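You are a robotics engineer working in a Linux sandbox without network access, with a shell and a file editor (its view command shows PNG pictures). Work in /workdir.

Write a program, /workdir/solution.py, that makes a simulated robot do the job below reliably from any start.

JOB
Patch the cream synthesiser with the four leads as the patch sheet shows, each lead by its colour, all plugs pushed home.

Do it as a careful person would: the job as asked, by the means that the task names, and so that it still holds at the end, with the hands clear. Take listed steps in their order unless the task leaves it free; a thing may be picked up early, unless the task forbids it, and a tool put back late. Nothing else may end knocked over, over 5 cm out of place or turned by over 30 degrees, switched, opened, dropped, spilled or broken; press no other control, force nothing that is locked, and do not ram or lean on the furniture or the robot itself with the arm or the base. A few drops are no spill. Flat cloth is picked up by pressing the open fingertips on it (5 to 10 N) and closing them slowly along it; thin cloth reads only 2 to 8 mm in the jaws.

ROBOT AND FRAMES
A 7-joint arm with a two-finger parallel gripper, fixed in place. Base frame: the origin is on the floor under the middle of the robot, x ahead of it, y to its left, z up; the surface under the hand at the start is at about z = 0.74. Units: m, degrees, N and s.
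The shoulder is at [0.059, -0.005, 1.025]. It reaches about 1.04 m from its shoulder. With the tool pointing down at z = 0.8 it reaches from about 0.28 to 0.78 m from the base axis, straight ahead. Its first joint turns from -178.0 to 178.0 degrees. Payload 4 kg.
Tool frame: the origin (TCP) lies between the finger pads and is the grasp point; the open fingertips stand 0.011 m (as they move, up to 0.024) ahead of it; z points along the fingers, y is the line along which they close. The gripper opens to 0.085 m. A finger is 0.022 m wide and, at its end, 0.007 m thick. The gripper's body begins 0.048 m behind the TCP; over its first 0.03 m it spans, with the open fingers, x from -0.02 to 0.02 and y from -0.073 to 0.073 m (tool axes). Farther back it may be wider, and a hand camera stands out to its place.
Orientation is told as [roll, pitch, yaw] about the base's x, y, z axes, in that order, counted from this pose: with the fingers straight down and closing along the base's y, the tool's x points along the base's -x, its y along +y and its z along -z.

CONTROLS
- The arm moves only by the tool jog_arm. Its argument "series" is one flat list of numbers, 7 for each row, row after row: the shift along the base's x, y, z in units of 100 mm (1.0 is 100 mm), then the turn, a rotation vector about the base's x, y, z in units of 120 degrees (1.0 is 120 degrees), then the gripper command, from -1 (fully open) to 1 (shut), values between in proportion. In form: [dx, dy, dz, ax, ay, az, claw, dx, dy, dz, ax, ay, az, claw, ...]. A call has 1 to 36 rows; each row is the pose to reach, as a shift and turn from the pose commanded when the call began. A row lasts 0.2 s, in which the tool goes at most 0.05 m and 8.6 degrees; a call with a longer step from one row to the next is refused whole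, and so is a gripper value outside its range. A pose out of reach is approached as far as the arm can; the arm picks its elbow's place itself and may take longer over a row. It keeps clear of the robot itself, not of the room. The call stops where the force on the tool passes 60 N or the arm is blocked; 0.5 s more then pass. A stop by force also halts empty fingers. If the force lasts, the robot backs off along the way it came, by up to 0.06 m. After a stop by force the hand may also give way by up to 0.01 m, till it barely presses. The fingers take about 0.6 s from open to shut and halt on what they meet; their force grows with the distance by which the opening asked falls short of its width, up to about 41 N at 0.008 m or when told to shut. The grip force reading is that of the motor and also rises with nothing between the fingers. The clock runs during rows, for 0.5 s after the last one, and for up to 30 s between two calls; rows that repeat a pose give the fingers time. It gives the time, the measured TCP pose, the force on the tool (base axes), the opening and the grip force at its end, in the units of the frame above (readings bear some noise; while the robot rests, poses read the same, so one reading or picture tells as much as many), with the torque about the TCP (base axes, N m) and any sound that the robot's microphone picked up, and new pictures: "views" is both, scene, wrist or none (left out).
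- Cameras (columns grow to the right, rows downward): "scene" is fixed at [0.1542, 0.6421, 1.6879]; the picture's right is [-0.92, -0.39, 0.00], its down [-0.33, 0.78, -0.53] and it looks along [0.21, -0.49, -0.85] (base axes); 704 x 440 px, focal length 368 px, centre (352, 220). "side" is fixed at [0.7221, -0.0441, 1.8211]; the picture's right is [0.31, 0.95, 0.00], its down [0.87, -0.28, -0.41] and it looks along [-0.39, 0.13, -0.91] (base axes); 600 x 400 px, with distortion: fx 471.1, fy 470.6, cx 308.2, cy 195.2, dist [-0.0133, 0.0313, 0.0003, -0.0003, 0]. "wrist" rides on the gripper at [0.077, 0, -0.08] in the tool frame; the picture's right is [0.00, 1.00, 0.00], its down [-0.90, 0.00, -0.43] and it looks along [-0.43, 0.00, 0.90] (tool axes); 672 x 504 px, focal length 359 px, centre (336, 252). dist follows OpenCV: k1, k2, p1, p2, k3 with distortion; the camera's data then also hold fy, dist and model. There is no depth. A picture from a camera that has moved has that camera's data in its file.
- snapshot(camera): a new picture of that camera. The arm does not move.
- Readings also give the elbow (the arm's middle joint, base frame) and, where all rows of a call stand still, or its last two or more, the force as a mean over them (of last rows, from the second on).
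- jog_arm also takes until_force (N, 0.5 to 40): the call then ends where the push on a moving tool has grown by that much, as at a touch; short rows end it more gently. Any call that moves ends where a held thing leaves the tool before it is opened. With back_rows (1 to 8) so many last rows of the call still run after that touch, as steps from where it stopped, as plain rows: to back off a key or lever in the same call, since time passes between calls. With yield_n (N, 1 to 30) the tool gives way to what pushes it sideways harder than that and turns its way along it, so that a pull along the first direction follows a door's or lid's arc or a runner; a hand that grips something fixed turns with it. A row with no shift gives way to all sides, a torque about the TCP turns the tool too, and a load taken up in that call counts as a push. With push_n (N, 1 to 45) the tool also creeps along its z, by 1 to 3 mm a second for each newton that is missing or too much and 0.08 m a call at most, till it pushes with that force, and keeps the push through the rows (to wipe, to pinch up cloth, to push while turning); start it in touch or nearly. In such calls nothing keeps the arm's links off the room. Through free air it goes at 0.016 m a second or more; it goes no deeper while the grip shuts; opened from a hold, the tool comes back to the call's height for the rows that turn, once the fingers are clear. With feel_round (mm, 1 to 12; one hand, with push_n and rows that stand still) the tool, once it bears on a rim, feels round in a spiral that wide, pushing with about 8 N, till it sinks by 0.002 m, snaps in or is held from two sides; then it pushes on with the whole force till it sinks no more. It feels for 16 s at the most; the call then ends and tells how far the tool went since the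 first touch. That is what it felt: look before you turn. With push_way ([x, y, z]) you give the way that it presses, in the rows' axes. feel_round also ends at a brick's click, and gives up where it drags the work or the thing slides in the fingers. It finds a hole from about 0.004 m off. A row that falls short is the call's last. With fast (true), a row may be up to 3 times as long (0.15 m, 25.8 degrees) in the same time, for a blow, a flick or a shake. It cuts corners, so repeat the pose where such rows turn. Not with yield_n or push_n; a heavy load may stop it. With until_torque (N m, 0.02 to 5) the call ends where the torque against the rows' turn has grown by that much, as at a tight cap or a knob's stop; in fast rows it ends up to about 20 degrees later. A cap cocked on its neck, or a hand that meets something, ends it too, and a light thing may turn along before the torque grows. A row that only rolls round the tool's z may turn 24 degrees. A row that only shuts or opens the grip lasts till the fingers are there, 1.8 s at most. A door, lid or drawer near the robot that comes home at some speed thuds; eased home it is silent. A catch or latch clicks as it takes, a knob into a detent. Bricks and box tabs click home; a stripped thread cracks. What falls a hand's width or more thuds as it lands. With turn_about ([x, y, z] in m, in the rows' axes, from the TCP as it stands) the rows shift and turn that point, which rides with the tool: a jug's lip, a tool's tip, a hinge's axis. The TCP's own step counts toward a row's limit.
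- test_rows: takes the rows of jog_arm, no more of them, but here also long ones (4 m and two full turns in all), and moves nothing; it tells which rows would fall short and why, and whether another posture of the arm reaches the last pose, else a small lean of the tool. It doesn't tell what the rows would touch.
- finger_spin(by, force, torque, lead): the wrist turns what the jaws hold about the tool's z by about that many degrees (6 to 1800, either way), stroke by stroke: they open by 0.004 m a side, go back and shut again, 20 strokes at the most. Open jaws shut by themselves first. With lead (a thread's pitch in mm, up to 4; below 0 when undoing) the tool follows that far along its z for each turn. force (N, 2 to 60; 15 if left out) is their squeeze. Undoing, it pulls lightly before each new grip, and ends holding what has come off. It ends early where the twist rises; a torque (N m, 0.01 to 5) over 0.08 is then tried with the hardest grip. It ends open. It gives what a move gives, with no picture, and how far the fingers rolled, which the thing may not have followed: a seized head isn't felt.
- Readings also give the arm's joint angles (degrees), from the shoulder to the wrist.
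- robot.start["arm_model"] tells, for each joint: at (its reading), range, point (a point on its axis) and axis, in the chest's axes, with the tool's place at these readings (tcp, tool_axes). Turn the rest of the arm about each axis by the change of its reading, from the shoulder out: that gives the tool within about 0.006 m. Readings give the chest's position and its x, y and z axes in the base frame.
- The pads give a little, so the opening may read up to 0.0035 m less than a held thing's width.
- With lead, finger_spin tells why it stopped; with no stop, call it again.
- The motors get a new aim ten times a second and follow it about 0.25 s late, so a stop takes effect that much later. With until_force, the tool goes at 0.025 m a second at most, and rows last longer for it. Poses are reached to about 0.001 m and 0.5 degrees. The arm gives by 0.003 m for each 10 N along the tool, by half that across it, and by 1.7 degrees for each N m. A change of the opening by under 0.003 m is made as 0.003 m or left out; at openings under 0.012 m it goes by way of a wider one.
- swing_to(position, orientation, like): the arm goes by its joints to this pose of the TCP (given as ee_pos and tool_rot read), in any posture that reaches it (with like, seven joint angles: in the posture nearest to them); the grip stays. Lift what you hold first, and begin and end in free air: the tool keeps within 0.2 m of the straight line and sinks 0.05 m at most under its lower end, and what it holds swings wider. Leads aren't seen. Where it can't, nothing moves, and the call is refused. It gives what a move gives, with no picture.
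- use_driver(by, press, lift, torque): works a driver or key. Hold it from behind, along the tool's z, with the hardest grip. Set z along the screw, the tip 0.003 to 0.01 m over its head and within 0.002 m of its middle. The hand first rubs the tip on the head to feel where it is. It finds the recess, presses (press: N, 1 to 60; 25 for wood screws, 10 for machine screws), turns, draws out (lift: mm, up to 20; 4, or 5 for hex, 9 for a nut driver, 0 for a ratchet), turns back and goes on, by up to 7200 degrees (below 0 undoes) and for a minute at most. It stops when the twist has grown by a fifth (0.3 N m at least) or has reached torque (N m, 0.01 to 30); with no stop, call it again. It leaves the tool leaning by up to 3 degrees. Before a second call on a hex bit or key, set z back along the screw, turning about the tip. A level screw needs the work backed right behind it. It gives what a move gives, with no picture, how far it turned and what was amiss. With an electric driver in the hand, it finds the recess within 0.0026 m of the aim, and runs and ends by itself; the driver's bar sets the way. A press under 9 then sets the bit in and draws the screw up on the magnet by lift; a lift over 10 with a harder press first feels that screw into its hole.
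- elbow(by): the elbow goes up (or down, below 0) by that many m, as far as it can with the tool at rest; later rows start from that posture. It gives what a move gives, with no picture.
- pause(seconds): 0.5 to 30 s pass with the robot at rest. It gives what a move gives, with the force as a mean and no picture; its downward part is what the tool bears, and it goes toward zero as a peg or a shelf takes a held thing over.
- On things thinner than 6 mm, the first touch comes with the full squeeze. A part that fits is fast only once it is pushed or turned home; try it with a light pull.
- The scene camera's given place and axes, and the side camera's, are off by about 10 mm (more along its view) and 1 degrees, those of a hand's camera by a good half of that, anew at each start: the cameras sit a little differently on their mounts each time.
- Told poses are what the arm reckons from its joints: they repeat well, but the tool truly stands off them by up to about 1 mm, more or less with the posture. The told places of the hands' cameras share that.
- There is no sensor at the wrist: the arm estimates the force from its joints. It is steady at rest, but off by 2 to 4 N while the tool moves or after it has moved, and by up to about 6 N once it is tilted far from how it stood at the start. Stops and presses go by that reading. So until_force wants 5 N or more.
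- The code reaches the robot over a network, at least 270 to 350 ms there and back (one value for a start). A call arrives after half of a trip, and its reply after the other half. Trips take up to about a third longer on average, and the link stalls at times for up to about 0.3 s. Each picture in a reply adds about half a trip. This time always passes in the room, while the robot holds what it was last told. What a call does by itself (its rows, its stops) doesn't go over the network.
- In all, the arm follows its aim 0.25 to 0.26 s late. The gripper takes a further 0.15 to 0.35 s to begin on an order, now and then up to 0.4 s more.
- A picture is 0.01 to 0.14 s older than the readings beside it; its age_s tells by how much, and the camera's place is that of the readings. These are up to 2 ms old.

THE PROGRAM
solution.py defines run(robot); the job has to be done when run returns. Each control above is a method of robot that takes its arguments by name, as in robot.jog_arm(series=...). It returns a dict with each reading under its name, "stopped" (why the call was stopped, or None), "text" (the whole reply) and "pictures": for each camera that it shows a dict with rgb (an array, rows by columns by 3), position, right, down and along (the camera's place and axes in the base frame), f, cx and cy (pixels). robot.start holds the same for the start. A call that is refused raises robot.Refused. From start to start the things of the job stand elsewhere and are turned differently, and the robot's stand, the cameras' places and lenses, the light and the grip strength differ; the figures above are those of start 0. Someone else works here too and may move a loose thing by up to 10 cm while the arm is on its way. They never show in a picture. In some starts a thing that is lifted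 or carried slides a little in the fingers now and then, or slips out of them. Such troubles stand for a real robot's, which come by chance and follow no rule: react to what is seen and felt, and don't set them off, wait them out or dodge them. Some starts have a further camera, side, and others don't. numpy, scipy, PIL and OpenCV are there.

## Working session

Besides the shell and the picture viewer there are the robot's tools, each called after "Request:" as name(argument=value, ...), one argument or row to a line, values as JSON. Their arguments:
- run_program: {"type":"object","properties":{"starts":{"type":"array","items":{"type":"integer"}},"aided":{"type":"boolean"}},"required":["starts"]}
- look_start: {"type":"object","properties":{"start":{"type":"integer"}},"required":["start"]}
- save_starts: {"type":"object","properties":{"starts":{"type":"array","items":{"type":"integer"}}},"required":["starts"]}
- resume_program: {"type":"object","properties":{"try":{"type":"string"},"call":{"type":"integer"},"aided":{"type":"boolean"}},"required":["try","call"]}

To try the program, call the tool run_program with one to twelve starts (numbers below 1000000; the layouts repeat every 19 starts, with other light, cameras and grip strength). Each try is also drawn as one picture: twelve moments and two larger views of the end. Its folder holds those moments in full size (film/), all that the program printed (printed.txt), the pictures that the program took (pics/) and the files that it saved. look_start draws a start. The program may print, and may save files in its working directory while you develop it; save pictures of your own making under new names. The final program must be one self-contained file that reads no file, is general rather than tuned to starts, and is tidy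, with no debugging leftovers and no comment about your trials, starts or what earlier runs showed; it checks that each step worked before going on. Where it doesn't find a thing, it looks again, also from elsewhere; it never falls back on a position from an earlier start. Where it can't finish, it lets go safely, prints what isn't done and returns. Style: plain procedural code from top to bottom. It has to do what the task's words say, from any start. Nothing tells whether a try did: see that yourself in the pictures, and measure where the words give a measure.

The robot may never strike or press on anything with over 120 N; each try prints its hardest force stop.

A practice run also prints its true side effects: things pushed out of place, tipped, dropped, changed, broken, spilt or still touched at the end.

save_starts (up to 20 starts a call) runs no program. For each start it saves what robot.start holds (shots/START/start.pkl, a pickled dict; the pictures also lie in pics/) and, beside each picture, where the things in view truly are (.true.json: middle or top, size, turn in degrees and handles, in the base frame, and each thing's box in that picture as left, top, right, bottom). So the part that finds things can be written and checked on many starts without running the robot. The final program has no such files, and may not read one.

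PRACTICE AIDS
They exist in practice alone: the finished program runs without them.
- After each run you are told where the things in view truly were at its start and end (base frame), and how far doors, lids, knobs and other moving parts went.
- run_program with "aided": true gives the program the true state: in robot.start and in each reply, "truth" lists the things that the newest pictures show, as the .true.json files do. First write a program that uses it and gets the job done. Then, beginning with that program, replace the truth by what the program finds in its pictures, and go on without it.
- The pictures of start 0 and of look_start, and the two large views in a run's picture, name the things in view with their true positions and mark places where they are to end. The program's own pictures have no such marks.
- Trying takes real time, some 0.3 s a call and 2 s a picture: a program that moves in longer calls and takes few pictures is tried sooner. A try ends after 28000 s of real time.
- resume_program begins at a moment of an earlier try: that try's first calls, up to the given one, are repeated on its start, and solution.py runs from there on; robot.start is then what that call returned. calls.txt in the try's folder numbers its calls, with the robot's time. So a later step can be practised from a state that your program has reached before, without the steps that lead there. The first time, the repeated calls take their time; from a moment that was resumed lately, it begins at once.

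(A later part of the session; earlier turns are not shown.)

```bash
cd /workdir; cat src/a_head.py src/b_cam.py src/c_synth.py
```

```text
"""Patch the synthesiser as its patch sheet shows.

Lengths are in metres and in the base frame; angles are in radians unless a name says otherwise.
A plug is told by its tip and by its axis, which points from the cable to the tip.
"""
from types import SimpleNamespace

import cv2
import numpy as np
from scipy import ndimage
from scipy.optimize import least_squares, minimize
from scipy.spatial.transform import Rotation

UP = np.array([0.0, 0.0, 1.0])
TOOL_DOWN = np.diag([-1.0, 1.0, -1.0])
CAMERA_IN_TOOL = np.array([0.077, 0.0, -0.08])
INKS = {"red": (1.0, 0.0), "blue": (-0.45, -0.9), "yellow": (0.15, 1.0), "green": (-0.8, 0.6)}  # in chroma
COLOURS = tuple(INKS)

# The synthesiser in its own frame: u to the right, v to the back, from the middle of its panel.
SYNTH_HEIGHT, NUT = 0.058, 0.0008
SYNTH_HALF = (0.185, 0.105)
SOCKETS = {(col, row): ((col - 1.5) * 0.085, 0.0187 - 0.044 * row) for col in range(4) for row in range(3)}
KNOBS = [((col - 1.5) * 0.085, 0.064) for col in range(4)]

# The sheet: the height of its middle, its lean, and its socket symbols in the order of SOCKETS.
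SHEET_MIDDLE, SHEET_LEAN = 0.133, np.radians(30)
SYMBOL_RIGHT = np.array([(col - 1.5) * 0.0968 for col, _ in SOCKETS])
SYMBOL_UP = np.array([(1 - row) * 0.0714 for _, row in SOCKETS])

# A plug, measured from its tip.
PIN, MIDDLE, BARREL_END, PLUG_LENGTH = 0.030, 0.046, 0.062, 0.074
PIN_RADIUS, BARREL_RADIUS = 0.0032, 0.007

CABLE_LENGTH, CABLE_STEP = 0.4, 0.008
UNSEEN = 0.15       # how much a hidden place counts as showing a cable

OPENING = 0.024     # of the fingers round a plug
FLOOR_GAP = 0.0008  # least room between the fingertips and what a plug lies on
HOVER = 0.06        # height from which a plug is approached, and to which it is lifted
AIM_HEIGHT = 0.055  # of a plug's tip over its socket when it arrives there
ARM_STIFFNESS = 2400  # N/m

W = SimpleNamespace()  # the robot and all that is known of the world


# ---------------------------------------------------------------- geometry

def unit(v):
    return np.asarray(v, float) / np.linalg.norm(v)


def heading(angle):
    return np.array([np.cos(angle), np.sin(angle), 0.0])


def turn(rotvec):
    return Rotation.from_rotvec(rotvec).as_matrix()


def rotation_of(rpy_deg):
    return Rotation.from_euler("xyz", rpy_deg, degrees=True).as_matrix() @ TOOL_DOWN


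def rpy_of(R):
    return Rotation.from_matrix(R @ TOOL_DOWN.T).as_euler("xyz", degrees=True)


def synth_point(u, v, height=0.0, synth=None):
    """The place of a point given in the synthesiser's frame; a synth is (x, y, panel z, yaw)."""
    s = W.synth if synth is None else synth
    u, v, height = (np.asarray(k, float)[..., None] for k in (u, v, height))
    return s[:3] + u * heading(s[3]) + v * heading(s[3] + np.pi / 2) + height * UP


def synth_uv(points):
    d = points - W.synth[:3]
    return d @ heading(W.synth[3]), d @ heading(W.synth[3] + np.pi / 2)


def apart(synth, other):
    """About how far the synthesiser's ends lie apart between two poses."""
    return np.linalg.norm((synth - other) * [1, 1, 0, 0.15])


def off_synth(points):
    """How far points lie outside the synthesiser, seen from above; negative inside."""
    u, v = synth_uv(points)
    return np.maximum(abs(u) - SYNTH_HALF[0], abs(v) - SYNTH_HALF[1])


def support(points):
    """The height of the panel or table under points."""
    return np.where(off_synth(points) < 0, W.synth[2], W.table)


def socket_point(socket):
    return synth_point(*SOCKETS[socket])


def free_sockets(colour):
    return [socket for socket in W.patch[colour] if socket not in W.seated]


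def anchors(colour):
    """Where a lead leaves those of its plugs that stand in sockets."""
    return [socket_point(socket) + (PLUG_LENGTH - PIN) * UP for socket in W.seated if W.seated[socket] == colour]


def slack(colour, ends):
    """For rows of places: how much farther the lead could easily reach."""
    return np.min([np.ones(len(ends))] + [0.35 - np.linalg.norm(ends - a, axis=1) for a in anchors(colour)], 0)


# ---------------------------------------------------------------- the hand camera

def camera_pose(pic, mount=None):
    """Place and axes of the camera, corrected by the measured error of its mount."""
    mount = W.mount if mount is None else mount
    R = Rotation.from_matrix(np.c_[pic["right"], pic["down"], pic["along"]]).as_matrix()
    return np.array(pic["position"]) + R @ mount[:3], R @ turn(mount[3:])


def project(pic, points, mount=None):
    origin, R = camera_pose(pic, mount)
    local = (points - origin) @ R
    return local[..., :2] / np.maximum(local[..., 2:], 1e-3) * pic["f"] + [pic["cx"] - 0.5, pic["cy"] - 0.5]


def rays(pic, pixels, mount=None):
    origin, R = camera_pose(pic, mount)
    flat = (np.asarray(pixels, float) - [pic["cx"] - 0.5, pic["cy"] - 0.5]) / pic["f"]
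    return origin, flat @ R[:, :2].T + R[:, 2]


def on_level(pic, pixels, z, mount=None):
    origin, ray = rays(pic, pixels, mount)
    return origin + ray * ((z - origin[2]) / ray[..., 2:])


def in_picture(pic, pixels, margin=0):
    rows, columns = pic["rgb"].shape[:2]
    return ((pixels >= margin) & (pixels < [columns - margin, rows - margin])).all(-1)


def sample(image, pixels, outside=0.0):
    pixels = np.clip(pixels, -1e4, 1e4).astype(np.float32)
    return cv2.remap(image, pixels[..., 0], pixels[..., 1], cv2.INTER_LINEAR, borderValue=(outside,) * 4)


def blur(image, sigma):
    return cv2.GaussianBlur(image, (0, 0), sigma)


def log_grey(pic):
    return np.log(pic["rgb"].astype(np.float32).mean(2) + 15)


def level_grid(centre, half_x, half_y, step):
    """Points of a level grid; the first index runs along x, the second along y."""
    x, y = np.meshgrid(np.arange(-half_x, half_x + step / 2, step), np.arange(-half_y, half_y + step / 2, step),
                       indexing="ij")
    return np.stack([x, y, 0 * x], -1) + centre


# ---------------------------------------------------------------- finding the synthesiser

def search_synth(pic):
    """Match a drawing of the panel, its dark cheeks and its knobs. Gives the score and the pose."""
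    step, z = 0.003, W.table + SYNTH_HEIGHT
    grid = level_grid(np.array([0.5, 0.1, z]), 0.55, 0.75, step)
    grey = log_grey(pic)
    image = sample(grey, project(pic, grid), float(np.median(grey)))
    image = blur(image, 0.8) - blur(image, 6)
    local = level_grid(np.zeros(3), 0.219, 0.219, step)
    best = (0.0, None)
    for yaw in np.radians(np.arange(-180, 180, 2.5)):
        u, v = local @ heading(yaw), local @ heading(yaw + np.pi / 2)
        drawing = np.zeros(u.shape, np.float32)
        body = (abs(u) < SYNTH_HALF[0] + 0.002) & (abs(v) < SYNTH_HALF[1])
        drawing[body] = 0.25
        drawing[body & (abs(u) > 0.174)] = -1.0
        for ku, kv in KNOBS:
            drawing[np.hypot(u - ku, v - kv) < 0.011] = -1.5
        score = cv2.matchTemplate(image, blur(drawing, 1.2) - blur(drawing, 6), cv2.TM_CCORR)
        _, top, _, (j, i) = cv2.minMaxLoc(score)
        if top > best[0]:
            n = len(local)
            near = (abs(u) < SYNTH_HALF[0] + 0.01) & (abs(v) < SYNTH_HALF[1])
            fit = np.corrcoef(image[i:i + n, j:j + n][near], (blur(drawing, 1.2) - blur(drawing, 6))[near])[0, 1]
            best = (top, fit, np.r_[grid[i + n // 2, j + n // 2], yaw])
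    return best[1:]


HOLE_STEP = 0.0004


def hole_response(image):
    """How much each place of a flattened picture looks like a dark hole in a lighter nut."""
    grid = level_grid(np.zeros(3), 0.0064, 0.0064, HOLE_STEP)
    r, angle = np.hypot(grid[..., 0], grid[..., 1]), np.arctan2(grid[..., 1], grid[..., 0])
    disc, ring = np.clip((0.0037 - r) / 0.0006, 0, 1), np.clip((0.001 - abs(r - 0.0048)) / 0.0004, 0, 1)
    sides = []
    for side in np.arange(6) * np.pi / 3:
        part = np.maximum(0, np.cos(angle - side)) ** 2
        kernel = ring * part / (ring * part).sum() - disc * part / (disc * part).sum()
        sides.append(cv2.filter2D(image, -1, kernel.astype(np.float32)))
    return np.min(sides, 0), np.mean(sides, 0)


def peak(response):
    """The place of the highest value, finer than the grid, or None where it lies on the border."""
    i, j = np.unravel_index(response.argmax(), response.shape)
    if not (0 < i < response.shape[0] - 1 and 0 < j < response.shape[1] - 1):
        return None
    lines = (response[i - 1:i + 2, j], response[i, j - 1:j + 2])
    return np.array([i, j]) + [(c - a) / (2 * (2 * b - a - c) + 1e-9) for a, b, c in lines]


def find_holes(pic, shift, slack):
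    """Pixels of the free sockets, if all lie within shift of their places and each within slack more."""
    grey, half, n = log_grey(pic), shift + slack + 0.0064, int(round(slack / HOLE_STEP))
    local = level_grid(np.zeros(3), half, half, HOLE_STEP)
    found = {}
    for socket in SOCKETS:
        pixels = project(pic, local + socket_point(socket) + NUT * UP)
        if socket not in W.seated and in_picture(pic, pixels[len(local) // 2, len(local) // 2], 4):
            found[socket] = hole_response(sample(grey, pixels, float(grey.max())))
    if not found:
        return {}
    total = sum(np.clip(cv2.dilate(least, np.ones((n, n))), 0, 0.4) for least, _ in found.values())
    total = blur(total, 2)[16 + n:-16 - n, 16 + n:-16 - n]
    i, j = np.array(np.unravel_index(total.argmax(), total.shape)) + 16
    holes = {}
    for socket, (least, mean) in found.items():
        window = np.s_[i:i + 2 * n + 1, j:j + 2 * n + 1]
        at = peak((mean + np.minimum(0, least - 0.5 * mean))[window])
        if at is not None and least[window][tuple(np.rint(at).astype(int))] > 0.12:
            holes[socket] = project(pic, socket_point(socket) + local[i, j] + np.r_[at * HOLE_STEP, NUT])
    return holes


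def fit_synth(pics, holes, with_mount):
    """Fit the synthesiser's place on the table, and if asked the camera's mount, to the holes. Gives their misses."""
    def misses(x):
        return np.concatenate([
            (on_level(pic, np.array(list(seen.values())), x[2] + NUT, x[4:])
             - synth_point(*np.array([SOCKETS[s] for s in seen]).T, synth=x[:4]))[:, :2]
            for pic, seen in zip(pics, holes) if seen])

    start = np.r_[W.synth, W.mount]
    free = [0, 1, 3] + [4, 5, 6, 7, 8, 9] * with_mount
    spread = np.array([0.1, 0.1, 0.0, 0.2, 0.01, 0.01, 0.015, 0.015, 0.015, 0.015])[free]

    def filled(y):
        x = start.copy()
        x[free] += y * spread
        return x

    fit = least_squares(lambda y: np.r_[misses(filled(y)).ravel() / 0.0003, y], np.zeros(len(free)), loss="soft_l1")
    x = filled(fit.x)
    W.synth, W.mount = x[:4], x[4:]
    return np.linalg.norm(misses(x), axis=1)


def calibrate(pics):
    """Measure the camera's mount and the synthesiser's pose from pictures of its holes."""
    for count, shift, slack in ((1, 0.024, 0.006), (len(pics), 0.02, 0.005), (len(pics), 0.002, 0.003)):
        holes = [find_holes(pic, shift, slack) for pic in pics[:count]]
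        if not any(holes):
            return False
        misses = fit_synth(pics, holes, True)
    return sum(len(seen) >= 4 for seen in holes) >= 3 and np.median(misses) < 0.0006


PRINT_STEP, PRINT_RANGE = 0.0015, 0.126


def panel_print(pics, border):
    """The dark marks that the pictures show at the panel's level, on a grid in the synthesiser's frame."""
    grid = level_grid(np.zeros(3), SYNTH_HALF[0] + border, SYNTH_HALF[1] + border, PRINT_STEP)
    points, total, count = synth_point(grid[..., 0], grid[..., 1]), 0.0, 0.0
    for pic in pics:
        pixels, sight = project(pic, points), points - camera_pose(pic)[0]
        seen = sample(unhidden(pic), pixels) * (-sight[..., 2] / (sight**2).sum(-1) > 1.1).astype(np.float32)
        grey = sample(blur(log_grey(pic), 0.6), pixels)
        total += np.clip(blur(grey * seen, 3) / (blur(seen, 3) + 1e-3) - blur(grey, 0.5), -0.15, 0.15) * (seen > 0.99)
        count += seen
    return (total / np.maximum(count, 1)).astype(np.float32)


def match_print(pics):
    """The pose near the known one at which the panel's print fits the pictures best, and how well it does.

    The print repeats from column to column, so the known pose is favoured over those that fit about as well.
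    """
    image, options = panel_print(pics, PRINT_RANGE), []
    for yaw in np.radians(np.r_[-24:25:1.5]):
        rotation = cv2.getRotationMatrix2D((np.array(W.print.shape[::-1]) - 1) / 2, np.degrees(yaw), 1)
        score = cv2.matchTemplate(image, cv2.warpAffine(W.print, rotation, W.print.shape[::-1]), cv2.TM_CCORR)
        for margin in (0, len(score) // 2 - 3):
            _, top, _, at = cv2.minMaxLoc(score[margin:len(score) - margin, margin:len(score) - margin])
            place = synth_point(*((np.array(at[::-1]) + margin) * PRINT_STEP - PRINT_RANGE))
            options.append((np.r_[place, W.synth[3] + yaw], top / (W.print**2).sum()))
    return max(options, key=lambda option: option[1] * (1.4 if apart(option[0], W.synth) < 0.007 else 1))


def follow_synth(pics):
    """Follow the synthesiser if the pictures show that it has been moved. Tells whether it was."""
    before, (pose, fit) = W.synth, match_print(pics)
    if fit < 0.16:
        return False
    W.synth = pose
    holes = [find_holes(pic, 0.005, 0.003) for pic in pics]
    measured = sum(map(len, holes)) >= 5 and np.median(fit_synth(pics, holes, False)) < 0.001
    if not measured:
        W.synth = pose
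    if apart(W.synth, before) < (0.002 if measured and fit > 0.3 else 0.007):
        W.synth = before
        return False
    trace('MOVED', fit, measured, W.synth - before)
    return True
```

```bash
cd /workdir; cat src/d_arm.py src/e_room.py src/f_move.py src/g_sheet.py
```

```text
# ---------------------------------------------------------------- the arm's kinematics

def read_arm(start):
    model, chest = start["arm_model"], np.array(start["chest axes"])
    axes = np.array(model["axis"]) @ chest
    axes /= np.linalg.norm(axes, axis=1, keepdims=True)
    W.arm = SimpleNamespace(
        at=np.radians(model["at"]), limits=np.radians(model["range"]), axes=axes,
        points=np.array(model["point"]) @ chest + start["chest position"],
        cross=np.array([np.cross(np.eye(3), a) for a in axes]),
        tcp=np.array(start["ee_pos"]), R=rotation_of(start["tool_rot"]))


def forward(q):
    """For rows of joint angles: the TCP, the tool's axes, and the places and axes of the joints."""
    arm, n = W.arm, len(q)
    R, shift = np.tile(np.eye(3), (n, 1, 1)), np.zeros((n, 3))
    points, axes = np.zeros((n, 7, 3)), np.zeros((n, 7, 3))
    for j in range(7):
        points[:, j], axes[:, j] = R @ arm.points[j] + shift, R @ arm.axes[j]
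        angle, K = (q[:, j] - arm.at[j])[:, None, None], arm.cross[j]
        R = R @ (np.eye(3) + np.sin(angle) * K + (1 - np.cos(angle)) * (K @ K))
        shift = points[:, j] - R @ arm.points[j]
    return R @ arm.tcp + shift, R @ arm.R, points, axes


def limit_depth(q):
    """How far each joint is within half a radian of its limits, with a sign."""
    return np.maximum(0, q - W.arm.limits[:, 1] + 0.5) - np.maximum(0, W.arm.limits[:, 0] + 0.5 - q)


def strain(q):
    """A cost for postures with a joint near its limit, a twisted upper arm, or a wrist that is straight or bent back."""
    return (6 * (limit_depth(q) ** 2).sum(-1) + 0.5 * q[..., 2] ** 2 + 2 * np.maximum(0, 0.3 - abs(q[..., 5]))
            + ramp(-q[..., 5], 0, 0.3) + ramp(abs(q[..., 4]), 1.7, 2.2))


def inverse(p, R, q, rounds=30, ease=True, turn_weight=0.3):
    """Joint angles near the rows of q that put the tool at (p, R), and which of them get there."""
    low, high = (W.arm.limits + np.radians([5, -5])).T
    for k in range(rounds):
        tcp, axes_now, points, axes = forward(q)
        twist = Rotation.from_matrix(R @ axes_now.transpose(0, 2, 1)).as_rotvec()
        error = np.c_[p - tcp, turn_weight * twist]
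        J = np.concatenate([np.cross(axes, tcp[:, None] - points), turn_weight * axes], 2)
        wish = np.zeros_like(q)
        if ease and k < rounds - 8:
            wish -= 0.9 * limit_depth(q)
            wish[:, 2] -= 0.15 * q[:, 2]
        rest = error - (wish[:, None] @ J)[:, 0]
        step = wish + (J @ np.linalg.solve(J.transpose(0, 2, 1) @ J + 1e-4 * np.eye(6), rest[..., None]))[..., 0]
        q = np.clip(q + step / np.maximum(1, abs(step).max(1, keepdims=True) / 0.5), low, high)
    return q, np.linalg.norm(error, axis=1) < 5e-4


def postures(p, R):
    """Easy postures for rows of tool poses: the row that each belongs to, and its joint angles."""
    wrists = np.radians([(0, 70, -100), (0, 70, 100), (-80, 60, -90), (-80, 60, 90), (80, 60, -90), (80, 60, 90),
                         (0, -50, -100), (0, -50, 100)])
    row = np.repeat(np.arange(len(p)), len(wrists))
    wrist_place = (p - 0.31 * R[:, :, 2] - W.arm.points[1])[row]
    q = np.zeros((len(row), 7))
    q[:, 0], q[:, 1], q[:, 3] = np.arctan2(wrist_place[:, 1], wrist_place[:, 0]), 0.5, 1.4
    q[:, 4:] = np.tile(wrists, (len(p), 1))
    near = np.linalg.norm(wrist_place, axis=1) < 0.74
    row, q = row[near], q[near]
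    if not len(row):
        return row, q
    q, reached = inverse(p[row], R[row], q)
    reached &= (abs(q[:, 2]) < 1.4) & (q[:, 1] > -0.7) & (q[:, 3] > 0.25)
    return row[reached], q[reached]


def effort(q, other):
    """A cost for going from one posture to another."""
    return 0.5 * abs(q - other).max(-1) + 0.1 * abs(q - other).sum(-1)


# ---------------------------------------------------------------- room for the hand

MAP_STEP = 0.002
MAP = level_grid(np.array([0.55, 0.1, 0.0]), 0.45, 0.7, MAP_STEP)


def cell(points):
    index = np.rint((points[..., :2] - MAP[0, 0, :2]) / MAP_STEP).astype(int)
    return np.clip(index[..., 0], 0, MAP.shape[0] - 1), np.clip(index[..., 1], 0, MAP.shape[1] - 1)


def widen(image, radius):
    n = 2 * int(round(radius / MAP_STEP)) + 1
    return cv2.dilate(image, cv2.getStructuringElement(cv2.MORPH_ELLIPSE, (n, n)))


def raise_bar(heights, a, b, radius, top):
    layer = np.zeros(heights.shape, np.float32)
    ends = [tuple(int(k) for k in cell(np.asarray(end))[::-1]) for end in (a, b)]
    cv2.line(layer, *ends, float(top), int(round(2 * radius / MAP_STEP)))
    np.maximum(heights, layer, out=heights)


def update_room(loose=(), carried=None):
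    """Height maps of what the hand must not hit, also widened for palm and arm, and of what it is to pass over."""
    heights = (W.table + W.clutter).astype(np.float32)
    wires, ceiling = np.zeros_like(heights), np.zeros_like(heights)
    if W.sheet is not None:
        right, back = ((MAP - W.sheet[:3]) @ heading(W.sheet[3] + k) for k in (0, np.pi / 2))
        under = (abs(right) < 0.22) & (back > -0.105) & (back < 0.115)
        heights[under] = W.table + np.clip((back[under] + 0.085) / np.tan(SHEET_LEAN), 0.025, 0.275)
    if W.synth is not None:
        u, v = synth_uv(MAP)
        heights[off_synth(MAP) < 0.001] = W.synth[2]
        heights[(abs(abs(u) - 0.18) < 0.007) & (abs(v) < SYNTH_HALF[1] + 0.003)] = W.synth[2] + 0.003
        for knob in KNOBS:
            raise_bar(heights, synth_point(*knob), synth_point(*knob), 0.014, W.synth[2] + 0.026)
        for socket, colour in W.seated.items():
            raise_bar(heights, socket_point(socket), socket_point(socket), 0.009, W.synth[2] + 0.048)
            if colour != carried and colour in W.courses:
                points = synth_point(*W.courses[colour])
                np.maximum.at(wires, cell(points), points[:, 2] + 0.004)
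            elif colour != carried:
                raise_bar(wires, socket_point(socket), socket_point(socket), 0.15, W.synth[2] + 0.2)
        ceiling[off_synth(MAP) < 0.1] = W.synth[2] + 0.08
    fixed = heights.copy()
    for plug in loose:
        for first, last, radius in ((0.003, PIN, PIN_RADIUS), (PIN + 0.006, BARREL_END, BARREL_RADIUS)):
            a, b = plug.tip - first * plug.axis, plug.tip - last * plug.axis
            raise_bar(heights, a, b, radius, max(a[2], b[2]) + radius)
    wires = widen(wires, 0.016)
    W.room = SimpleNamespace(fixed=fixed, fingers=heights, palm=widen(heights, 0.008) + 0.005, wires=wires,
                             arm=ndimage.maximum_filter(heights, 55) + 0.055, ceiling=np.maximum(wires, ceiling))


def box_points(x, y, z, step):
    axes = [np.linspace(a, b, int(np.ceil((b - a) / step)) + 1) for a, b in (x, y, z)]
    points = np.stack(np.meshgrid(*axes, indexing="ij"), -1)
    shell = np.ones(points.shape[:3], bool)
    shell[1:-1, 1:-1, 1:-1] = False
    return points[shell]


def finger_points(gap):
    """Points on the fingers in the tool's frame, for the narrow openings that are used here."""
    points = []
    for z in np.r_[0.024:-0.03:-0.005]:
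        thick = np.interp(-z, [-0.024, 0.0, 0.027], [0.007, 0.011, 0.019])
        points += [(x, side * (gap / 2 + y), z) for x in np.linspace(-0.011, 0.011, 5) for side in (-1, 1)
                   for y in (0, thick / 2, thick)]
    return np.array(points)


def palm_points():
    """Points on the finger links, the gripper's body, the camera and the wrist in the tool's frame."""
    rings = [(r * np.cos(a), r * np.sin(a), z) for z, r in [(-0.085, 0.038)] + [(z, 0.047) for z in np.r_[-0.1:-0.32:-0.02]]
             for a in np.r_[0:2 * np.pi:0.3]]
    return np.concatenate([
        rings,
        box_points((-0.016, 0.016), (-0.034, 0.034), (-0.043, -0.031), 0.012),
        box_points((-0.02, 0.02), (-0.05, 0.05), (-0.06, -0.045), 0.014),
        box_points((-0.02, 0.02), (-0.066, 0.066), (-0.09, -0.064), 0.014),
        box_points((-0.052, -0.027), (-0.03, 0.03), (-0.124, -0.088), 0.014),
        box_points((0.03, 0.092), (-0.016, 0.016), (-0.11, -0.083), 0.014),
        box_points((0.09, 0.101), (-0.016, 0.016), (-0.12, -0.1), 0.014),
        box_points((0.04, 0.083), (-0.046, 0.046), (-0.172, -0.141), 0.015)])


PALM = palm_points()
HAND = np.r_[PALM, finger_points(OPENING)[::4]]


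def height_over(heights, points, p, R):
    placed = points @ R.transpose(0, 2, 1) + p[:, None]
    return (placed[..., 2] - heights[cell(placed)]).min(1)


def hand_room(p, R, gap):
    """For rows of tool poses: the least height of the hand over what lies under it."""
    return np.minimum(height_over(W.room.fingers, finger_points(gap), p, R), height_over(W.room.palm, PALM, p, R))


def sinking(heights, p, R, points=HAND):
    """For rows of tool poses: how far the hand is below the heights."""
    return np.maximum(0, -height_over(heights, points, p, R))


def arm_room(q):
    points = forward(q)[2]
    links = points[:, 3, None] + np.linspace(0, 1, 6)[:, None] * (points[:, 5] - points[:, 3])[:, None]
    return (links[..., 2] - W.room.arm[cell(links)]).min(1)


# ---------------------------------------------------------------- moving

def note(reply):
    """Keep the readings of a reply."""
    W.p, W.R = np.array(reply["ee_pos"]), rotation_of(reply["tool_rot"])
    W.q, W.force = np.radians(reply["joint angles"]), np.array(reply["force"])
    W.gap = reply["finger_gap"]
    W.snapped |= "snap" in reply["text"].partition("heard")[2]
    return reply


def send(shifts, rotvecs, **options):
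    """Move the tool through rows of shifts and turns, with the fingers at their set opening."""
    claw = np.clip(1 - 2 * W.opening / 0.085, -1, 1)
    rows = np.c_[10 * shifts, np.degrees(rotvecs) / 120, np.full(len(shifts), claw)]
    return note(W.robot.jog_arm(series=rows.ravel().tolist(), **options))


def jog(shift=(0, 0, 0), rotvec=(0, 0, 0), step=0.03, hold=0, **options):
    """Shift and turn the tool along a straight line, then stand still for some rows."""
    n = int(np.clip(np.ceil(max(np.linalg.norm(shift) / step, np.linalg.norm(rotvec) / 0.105)), 1, 36 - hold))
    parts = np.r_[np.arange(1, n + 1) / n, np.ones(hold)][:, None]
    return send(parts * shift, parts * rotvec, **options)


def glide(p, R=None, **options):
    rotvec = np.zeros(3) if R is None else Rotation.from_matrix(R @ W.R.T).as_rotvec()
    return jog(p - W.p, rotvec, **options)


def set_fingers(opening, hold=1):
    W.opening = opening
    return jog(hold=hold)


def touch_down(way, force=6, step=0.002):
    """Go down by way at the most, till something is felt. Tells whether it was."""
    return bool(jog(-way * UP, step=step, until_force=force)["stopped"])


def snapshot():
    """A picture of the hand camera, with the hand's state beside it."""
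    return dict(W.robot.snapshot(camera="wrist")["pictures"]["wrist"], tcp=W.p, tool=W.R, gap=W.gap)


def swing(q):
    p, R = forward(q[None])[:2]
    note(W.robot.swing_to(position=p[0].tolist(), orientation=rpy_of(R[0]).tolist(), like=np.degrees(q).tolist()))


def path_is_free(way, load):
    """Whether the hand, the arm and the plug that is the load stay clear between the given postures."""
    q = np.concatenate([np.linspace(a, b, int(abs(b - a).max() / 0.06) + 2) for a, b in zip(way, way[1:])])
    p, R = forward(q)[:2]
    rooms = [np.minimum(hand_room(p, R, min(W.gap, 0.04)), arm_room(q)) - 0.015, -sinking(W.room.ceiling, p, R)]
    if load is not None:
        rooms.append(height_over(W.room.palm, load.tip - np.c_[[0.0, 0.03, 0.06]] * load.axis, p, R) - 0.01)
        rooms.append(slack(load.colour, p + R @ (load.tip - PLUG_LENGTH * load.axis)))
    return all(room.min() >= min(0, room[0] - 0.002, room[-1] - 0.002) for room in rooms)


def find_way(start, goal, load=None):
    """Postures that lead from start to goal, with the TCP on a straight line or on an arch over it; or None."""
    ends = forward(np.array([start, goal]))[0]
    for arch in (0.0, 0.03, 0.06, 0.1, 0.16, 0.24):
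        for n in (1, 2, 3, 5, 8):
            part = np.linspace(0, 1, n + 1)[:, None]
            line = ends[0] + part * (ends[1] - ends[0]) + arch * np.sqrt(4 * part * (1 - part)) * UP
            way = start + part * (goal - start)
            way, reached = inverse(line, np.eye(3), way, rounds=10, ease=False, turn_weight=0.0)
            way[0], way[-1] = start, goal
            sag = np.linalg.norm(forward((way[1:] + way[:-1]) / 2)[0] - (line[1:] + line[:-1]) / 2, axis=1)
            if reached.all() and sag.max() < (0.045 if load is None else 0.025) and path_is_free(way, load):
                return list(way[1:])
    return None


def raised(q, extra):
    """The posture straight above q in which the hand is over the ceiling, or as near to it as the arm gets."""
    p, R = forward(q[None])[:2]
    depth = sinking(W.room.ceiling, p, R)[0] + extra
    lifts = np.linspace(depth + 0.012, 0.001, 8)[:, None] * UP
    higher, reached = inverse(p + lifts, R, np.tile(q, (8, 1)), rounds=12, ease=False)
    return higher[reached.argmax()] if depth and reached.any() else q


def pull(p, R=None):
    """Go to a pose slowly, giving up where something holds the hand back. Tells whether it got there."""
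    return any(not glide(p, R, step=step, until_force=force)["stopped"] for step, force in ((0.01, 6), (0.005, 7)))


def rise(top):
    """Go straight up to a height; if a lead hangs on the hand, slip out of it. Tells whether the hand is free."""
    start, behind = W.p, unit(-W.R[:, 2] * [1, 1, 0] + 1e-3 * W.R[:, 0] * [1, 1, 0])
    aside = np.cross(UP, behind)
    for dodge in (0 * UP, 0.07 * behind, -0.06 * behind, 0.13 * behind, 0.07 * aside, -0.07 * aside):
        if dodge.any():
            trace('SNAG', W.p - start, pic=True)
            level = np.r_[start[:2], max(start[2], W.p[2] - 0.06)]
            if hand_room(np.linspace(level, level + dodge, 10), np.tile(W.R, (10, 1, 1)), W.gap).min() < 0:
                continue
            pull(level)
            pull(level + dodge)
        if pull(np.r_[W.p[:2], top]):
            return True
    return False


def taut(load):
    """Whether the lead of a carried plug pulls at the synthesiser."""
    return load is not None and bool(anchors(load.colour)) and np.linalg.norm(W.force) > 10


def travel(goal, load=None):
    """Take the arm to a posture; under the ceiling it only goes straight up and down. Tells whether it got there."""
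    if abs(goal - W.q).max() < 0.005:
        return True
    for extra in (0.0, 0.04, 0.1):
        start, end = raised(W.q, extra), raised(goal, extra)
        way = find_way(start, end, load)
        if way:
            break
    else:
        trace('NOPATH', load is not None)
        return False
    (top, over, p), (*_, R) = forward(np.array([start, end, goal]))[:2]
    if start is not W.q:
        if not rise(top[2]):
            return False
        way = find_way(W.q, end, load) or (way if abs(W.q - start).max() < 0.1 else None)
    if way is None:
        trace('NOPATH2', load is not None)
        return False
    try:
        for q in way:
            swing(q)
            if taut(load):
                trace('TAUT', W.force, pic=True)
                return False
    except W.robot.Refused:
        return False
    return np.linalg.norm(over - W.p) < 0.01 and (end is goal or pull(p, R))


def slanted(azimuth, slant_deg):
    """The direction of a look that comes from the side of the azimuth, so far off the vertical."""
    slant = np.radians(slant_deg)
    return -np.sin(slant) * heading(azimuth) - np.cos(slant) * UP


def in_sight(target, direction):
    points = target - np.r_[0.012:0.15:0.004][:, None] * direction
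    return (points[:, 2] > W.room.fixed[cell(points)]).all()


def look_at(target, distance, directions, tops=np.radians(np.r_[0:360:30])):
    """A picture of the target from the handiest of the directions, with its top toward one of the tops."""
    in_tool = turn([0, -np.radians(15), 0])  # puts the target where the fingers leave the picture free
    p, R = [], []
    for direction in [d for d in directions if in_sight(target, d)] or directions:
        for top in tops:
            across = unit(np.cross(direction, heading(top)))
            R.append(np.c_[np.cross(across, direction), across, direction] @ in_tool.T)
            p.append(target - distance * direction - R[-1] @ CAMERA_IN_TOOL)
    p, R = np.array(p), np.array(R)
    free = hand_room(p, R, 0.04) > 0.03
    q = postures(p[free], R[free])[1]
    q = q[arm_room(q) > 0.02]
    for k in np.argsort(strain(q) + effort(q, W.q) + 30 * sinking(W.room.ceiling, *forward(q)[:2]))[:4]:
        if travel(q[k]):
            return snapshot()
    return None


# ---------------------------------------------------------------- reading the sheet

def chroma(rgb):
    """Two logarithmic colour ratios, which shade leaves nearly unchanged."""
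    level = np.log(np.asarray(rgb, np.float32) + 6)
    return level[..., :2] - level[..., 1:]


def sheet_point(pose, right, up):
    """The place of a point on the leaning sheet; its pose is (x, y, z of its middle, yaw, lean)."""
    rise = np.sin(pose[4]) * heading(pose[3] + np.pi / 2) + np.cos(pose[4]) * UP
    return pose[:3] + np.asarray(right)[..., None] * heading(pose[3]) + np.asarray(up)[..., None] * rise


def search_sheet(pic):
    """The pose at which the sheet's grid of socket symbols best covers dark dots of the picture."""
    darkest = np.log(pic["rgb"].min(2).astype(np.float32) + 15)
    paper = blur(cv2.dilate(blur(darkest, 1), np.ones((15, 15))), 4) > np.percentile(darkest, 60)
    dots = np.clip(blur(darkest, 7) - blur(darkest, 2.5), -0.1, 0.3) * paper
    step, z, lean = 0.003, W.table + SHEET_MIDDLE, SHEET_LEAN
    grid = level_grid(np.array([0.7, 0.1, z]), 0.5, 0.7, step)
    rows = [sample(dots, project(pic, grid + up * np.cos(lean) * UP)) for up in SYMBOL_UP[:3]]
    best = (-np.inf, None)
    for yaw in np.radians(np.arange(-150, -30, 1.5)):
        offsets = sheet_point(np.array([0, 0, 0, yaw, lean]), SYMBOL_RIGHT, SYMBOL_UP)[:, :2] / step
        total = sum(np.roll(rows[k % 3], -np.rint(offset).astype(int), (0, 1)) for k, offset in enumerate(offsets))
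        if total.max() > best[0]:
            best = (total.max(), np.r_[grid[np.unravel_index(total.argmax(), total.shape)], yaw, lean])

    def misfit(x):
        pixels = project(pic, sheet_point(best[1] + x * [0.05, 0.05, 0.05, 0.3, 0.3], SYMBOL_RIGHT, SYMBOL_UP))
        return x @ x - sample(dots, pixels[None]).sum()

    x = minimize(misfit, np.zeros(5), method="Nelder-Mead", options={"initial_simplex": np.eye(6, 5) * 0.05}).x
    return best[1] + x * [0.05, 0.05, 0.05, 0.3, 0.3]


def read_sheet(pic, pose):
    """The two sockets of each colour, or None unless the picture shows just such a patch."""
    around = np.arange(16) * np.pi / 8
    patch = {colour: [] for colour in COLOURS}
    for socket, right, up in zip(SOCKETS, SYMBOL_RIGHT, SYMBOL_UP):
        rings = [project(pic, sheet_point(pose, right + r * np.cos(around), up + r * np.sin(around)))
                 for r in (0.0068, 0.016)]
        if not in_picture(pic, rings[1]).all():
            return None
        ink, paper = (np.median(chroma(sample(pic["rgb"], ring[None])[0]), 0) for ring in rings)
        if np.linalg.norm(ink - paper) > 0.3:
            patch[max(COLOURS, key=lambda colour: (ink - paper) @ INKS[colour])].append(socket)
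    return patch if all(len(ends) == 2 for ends in patch.values()) else None
```

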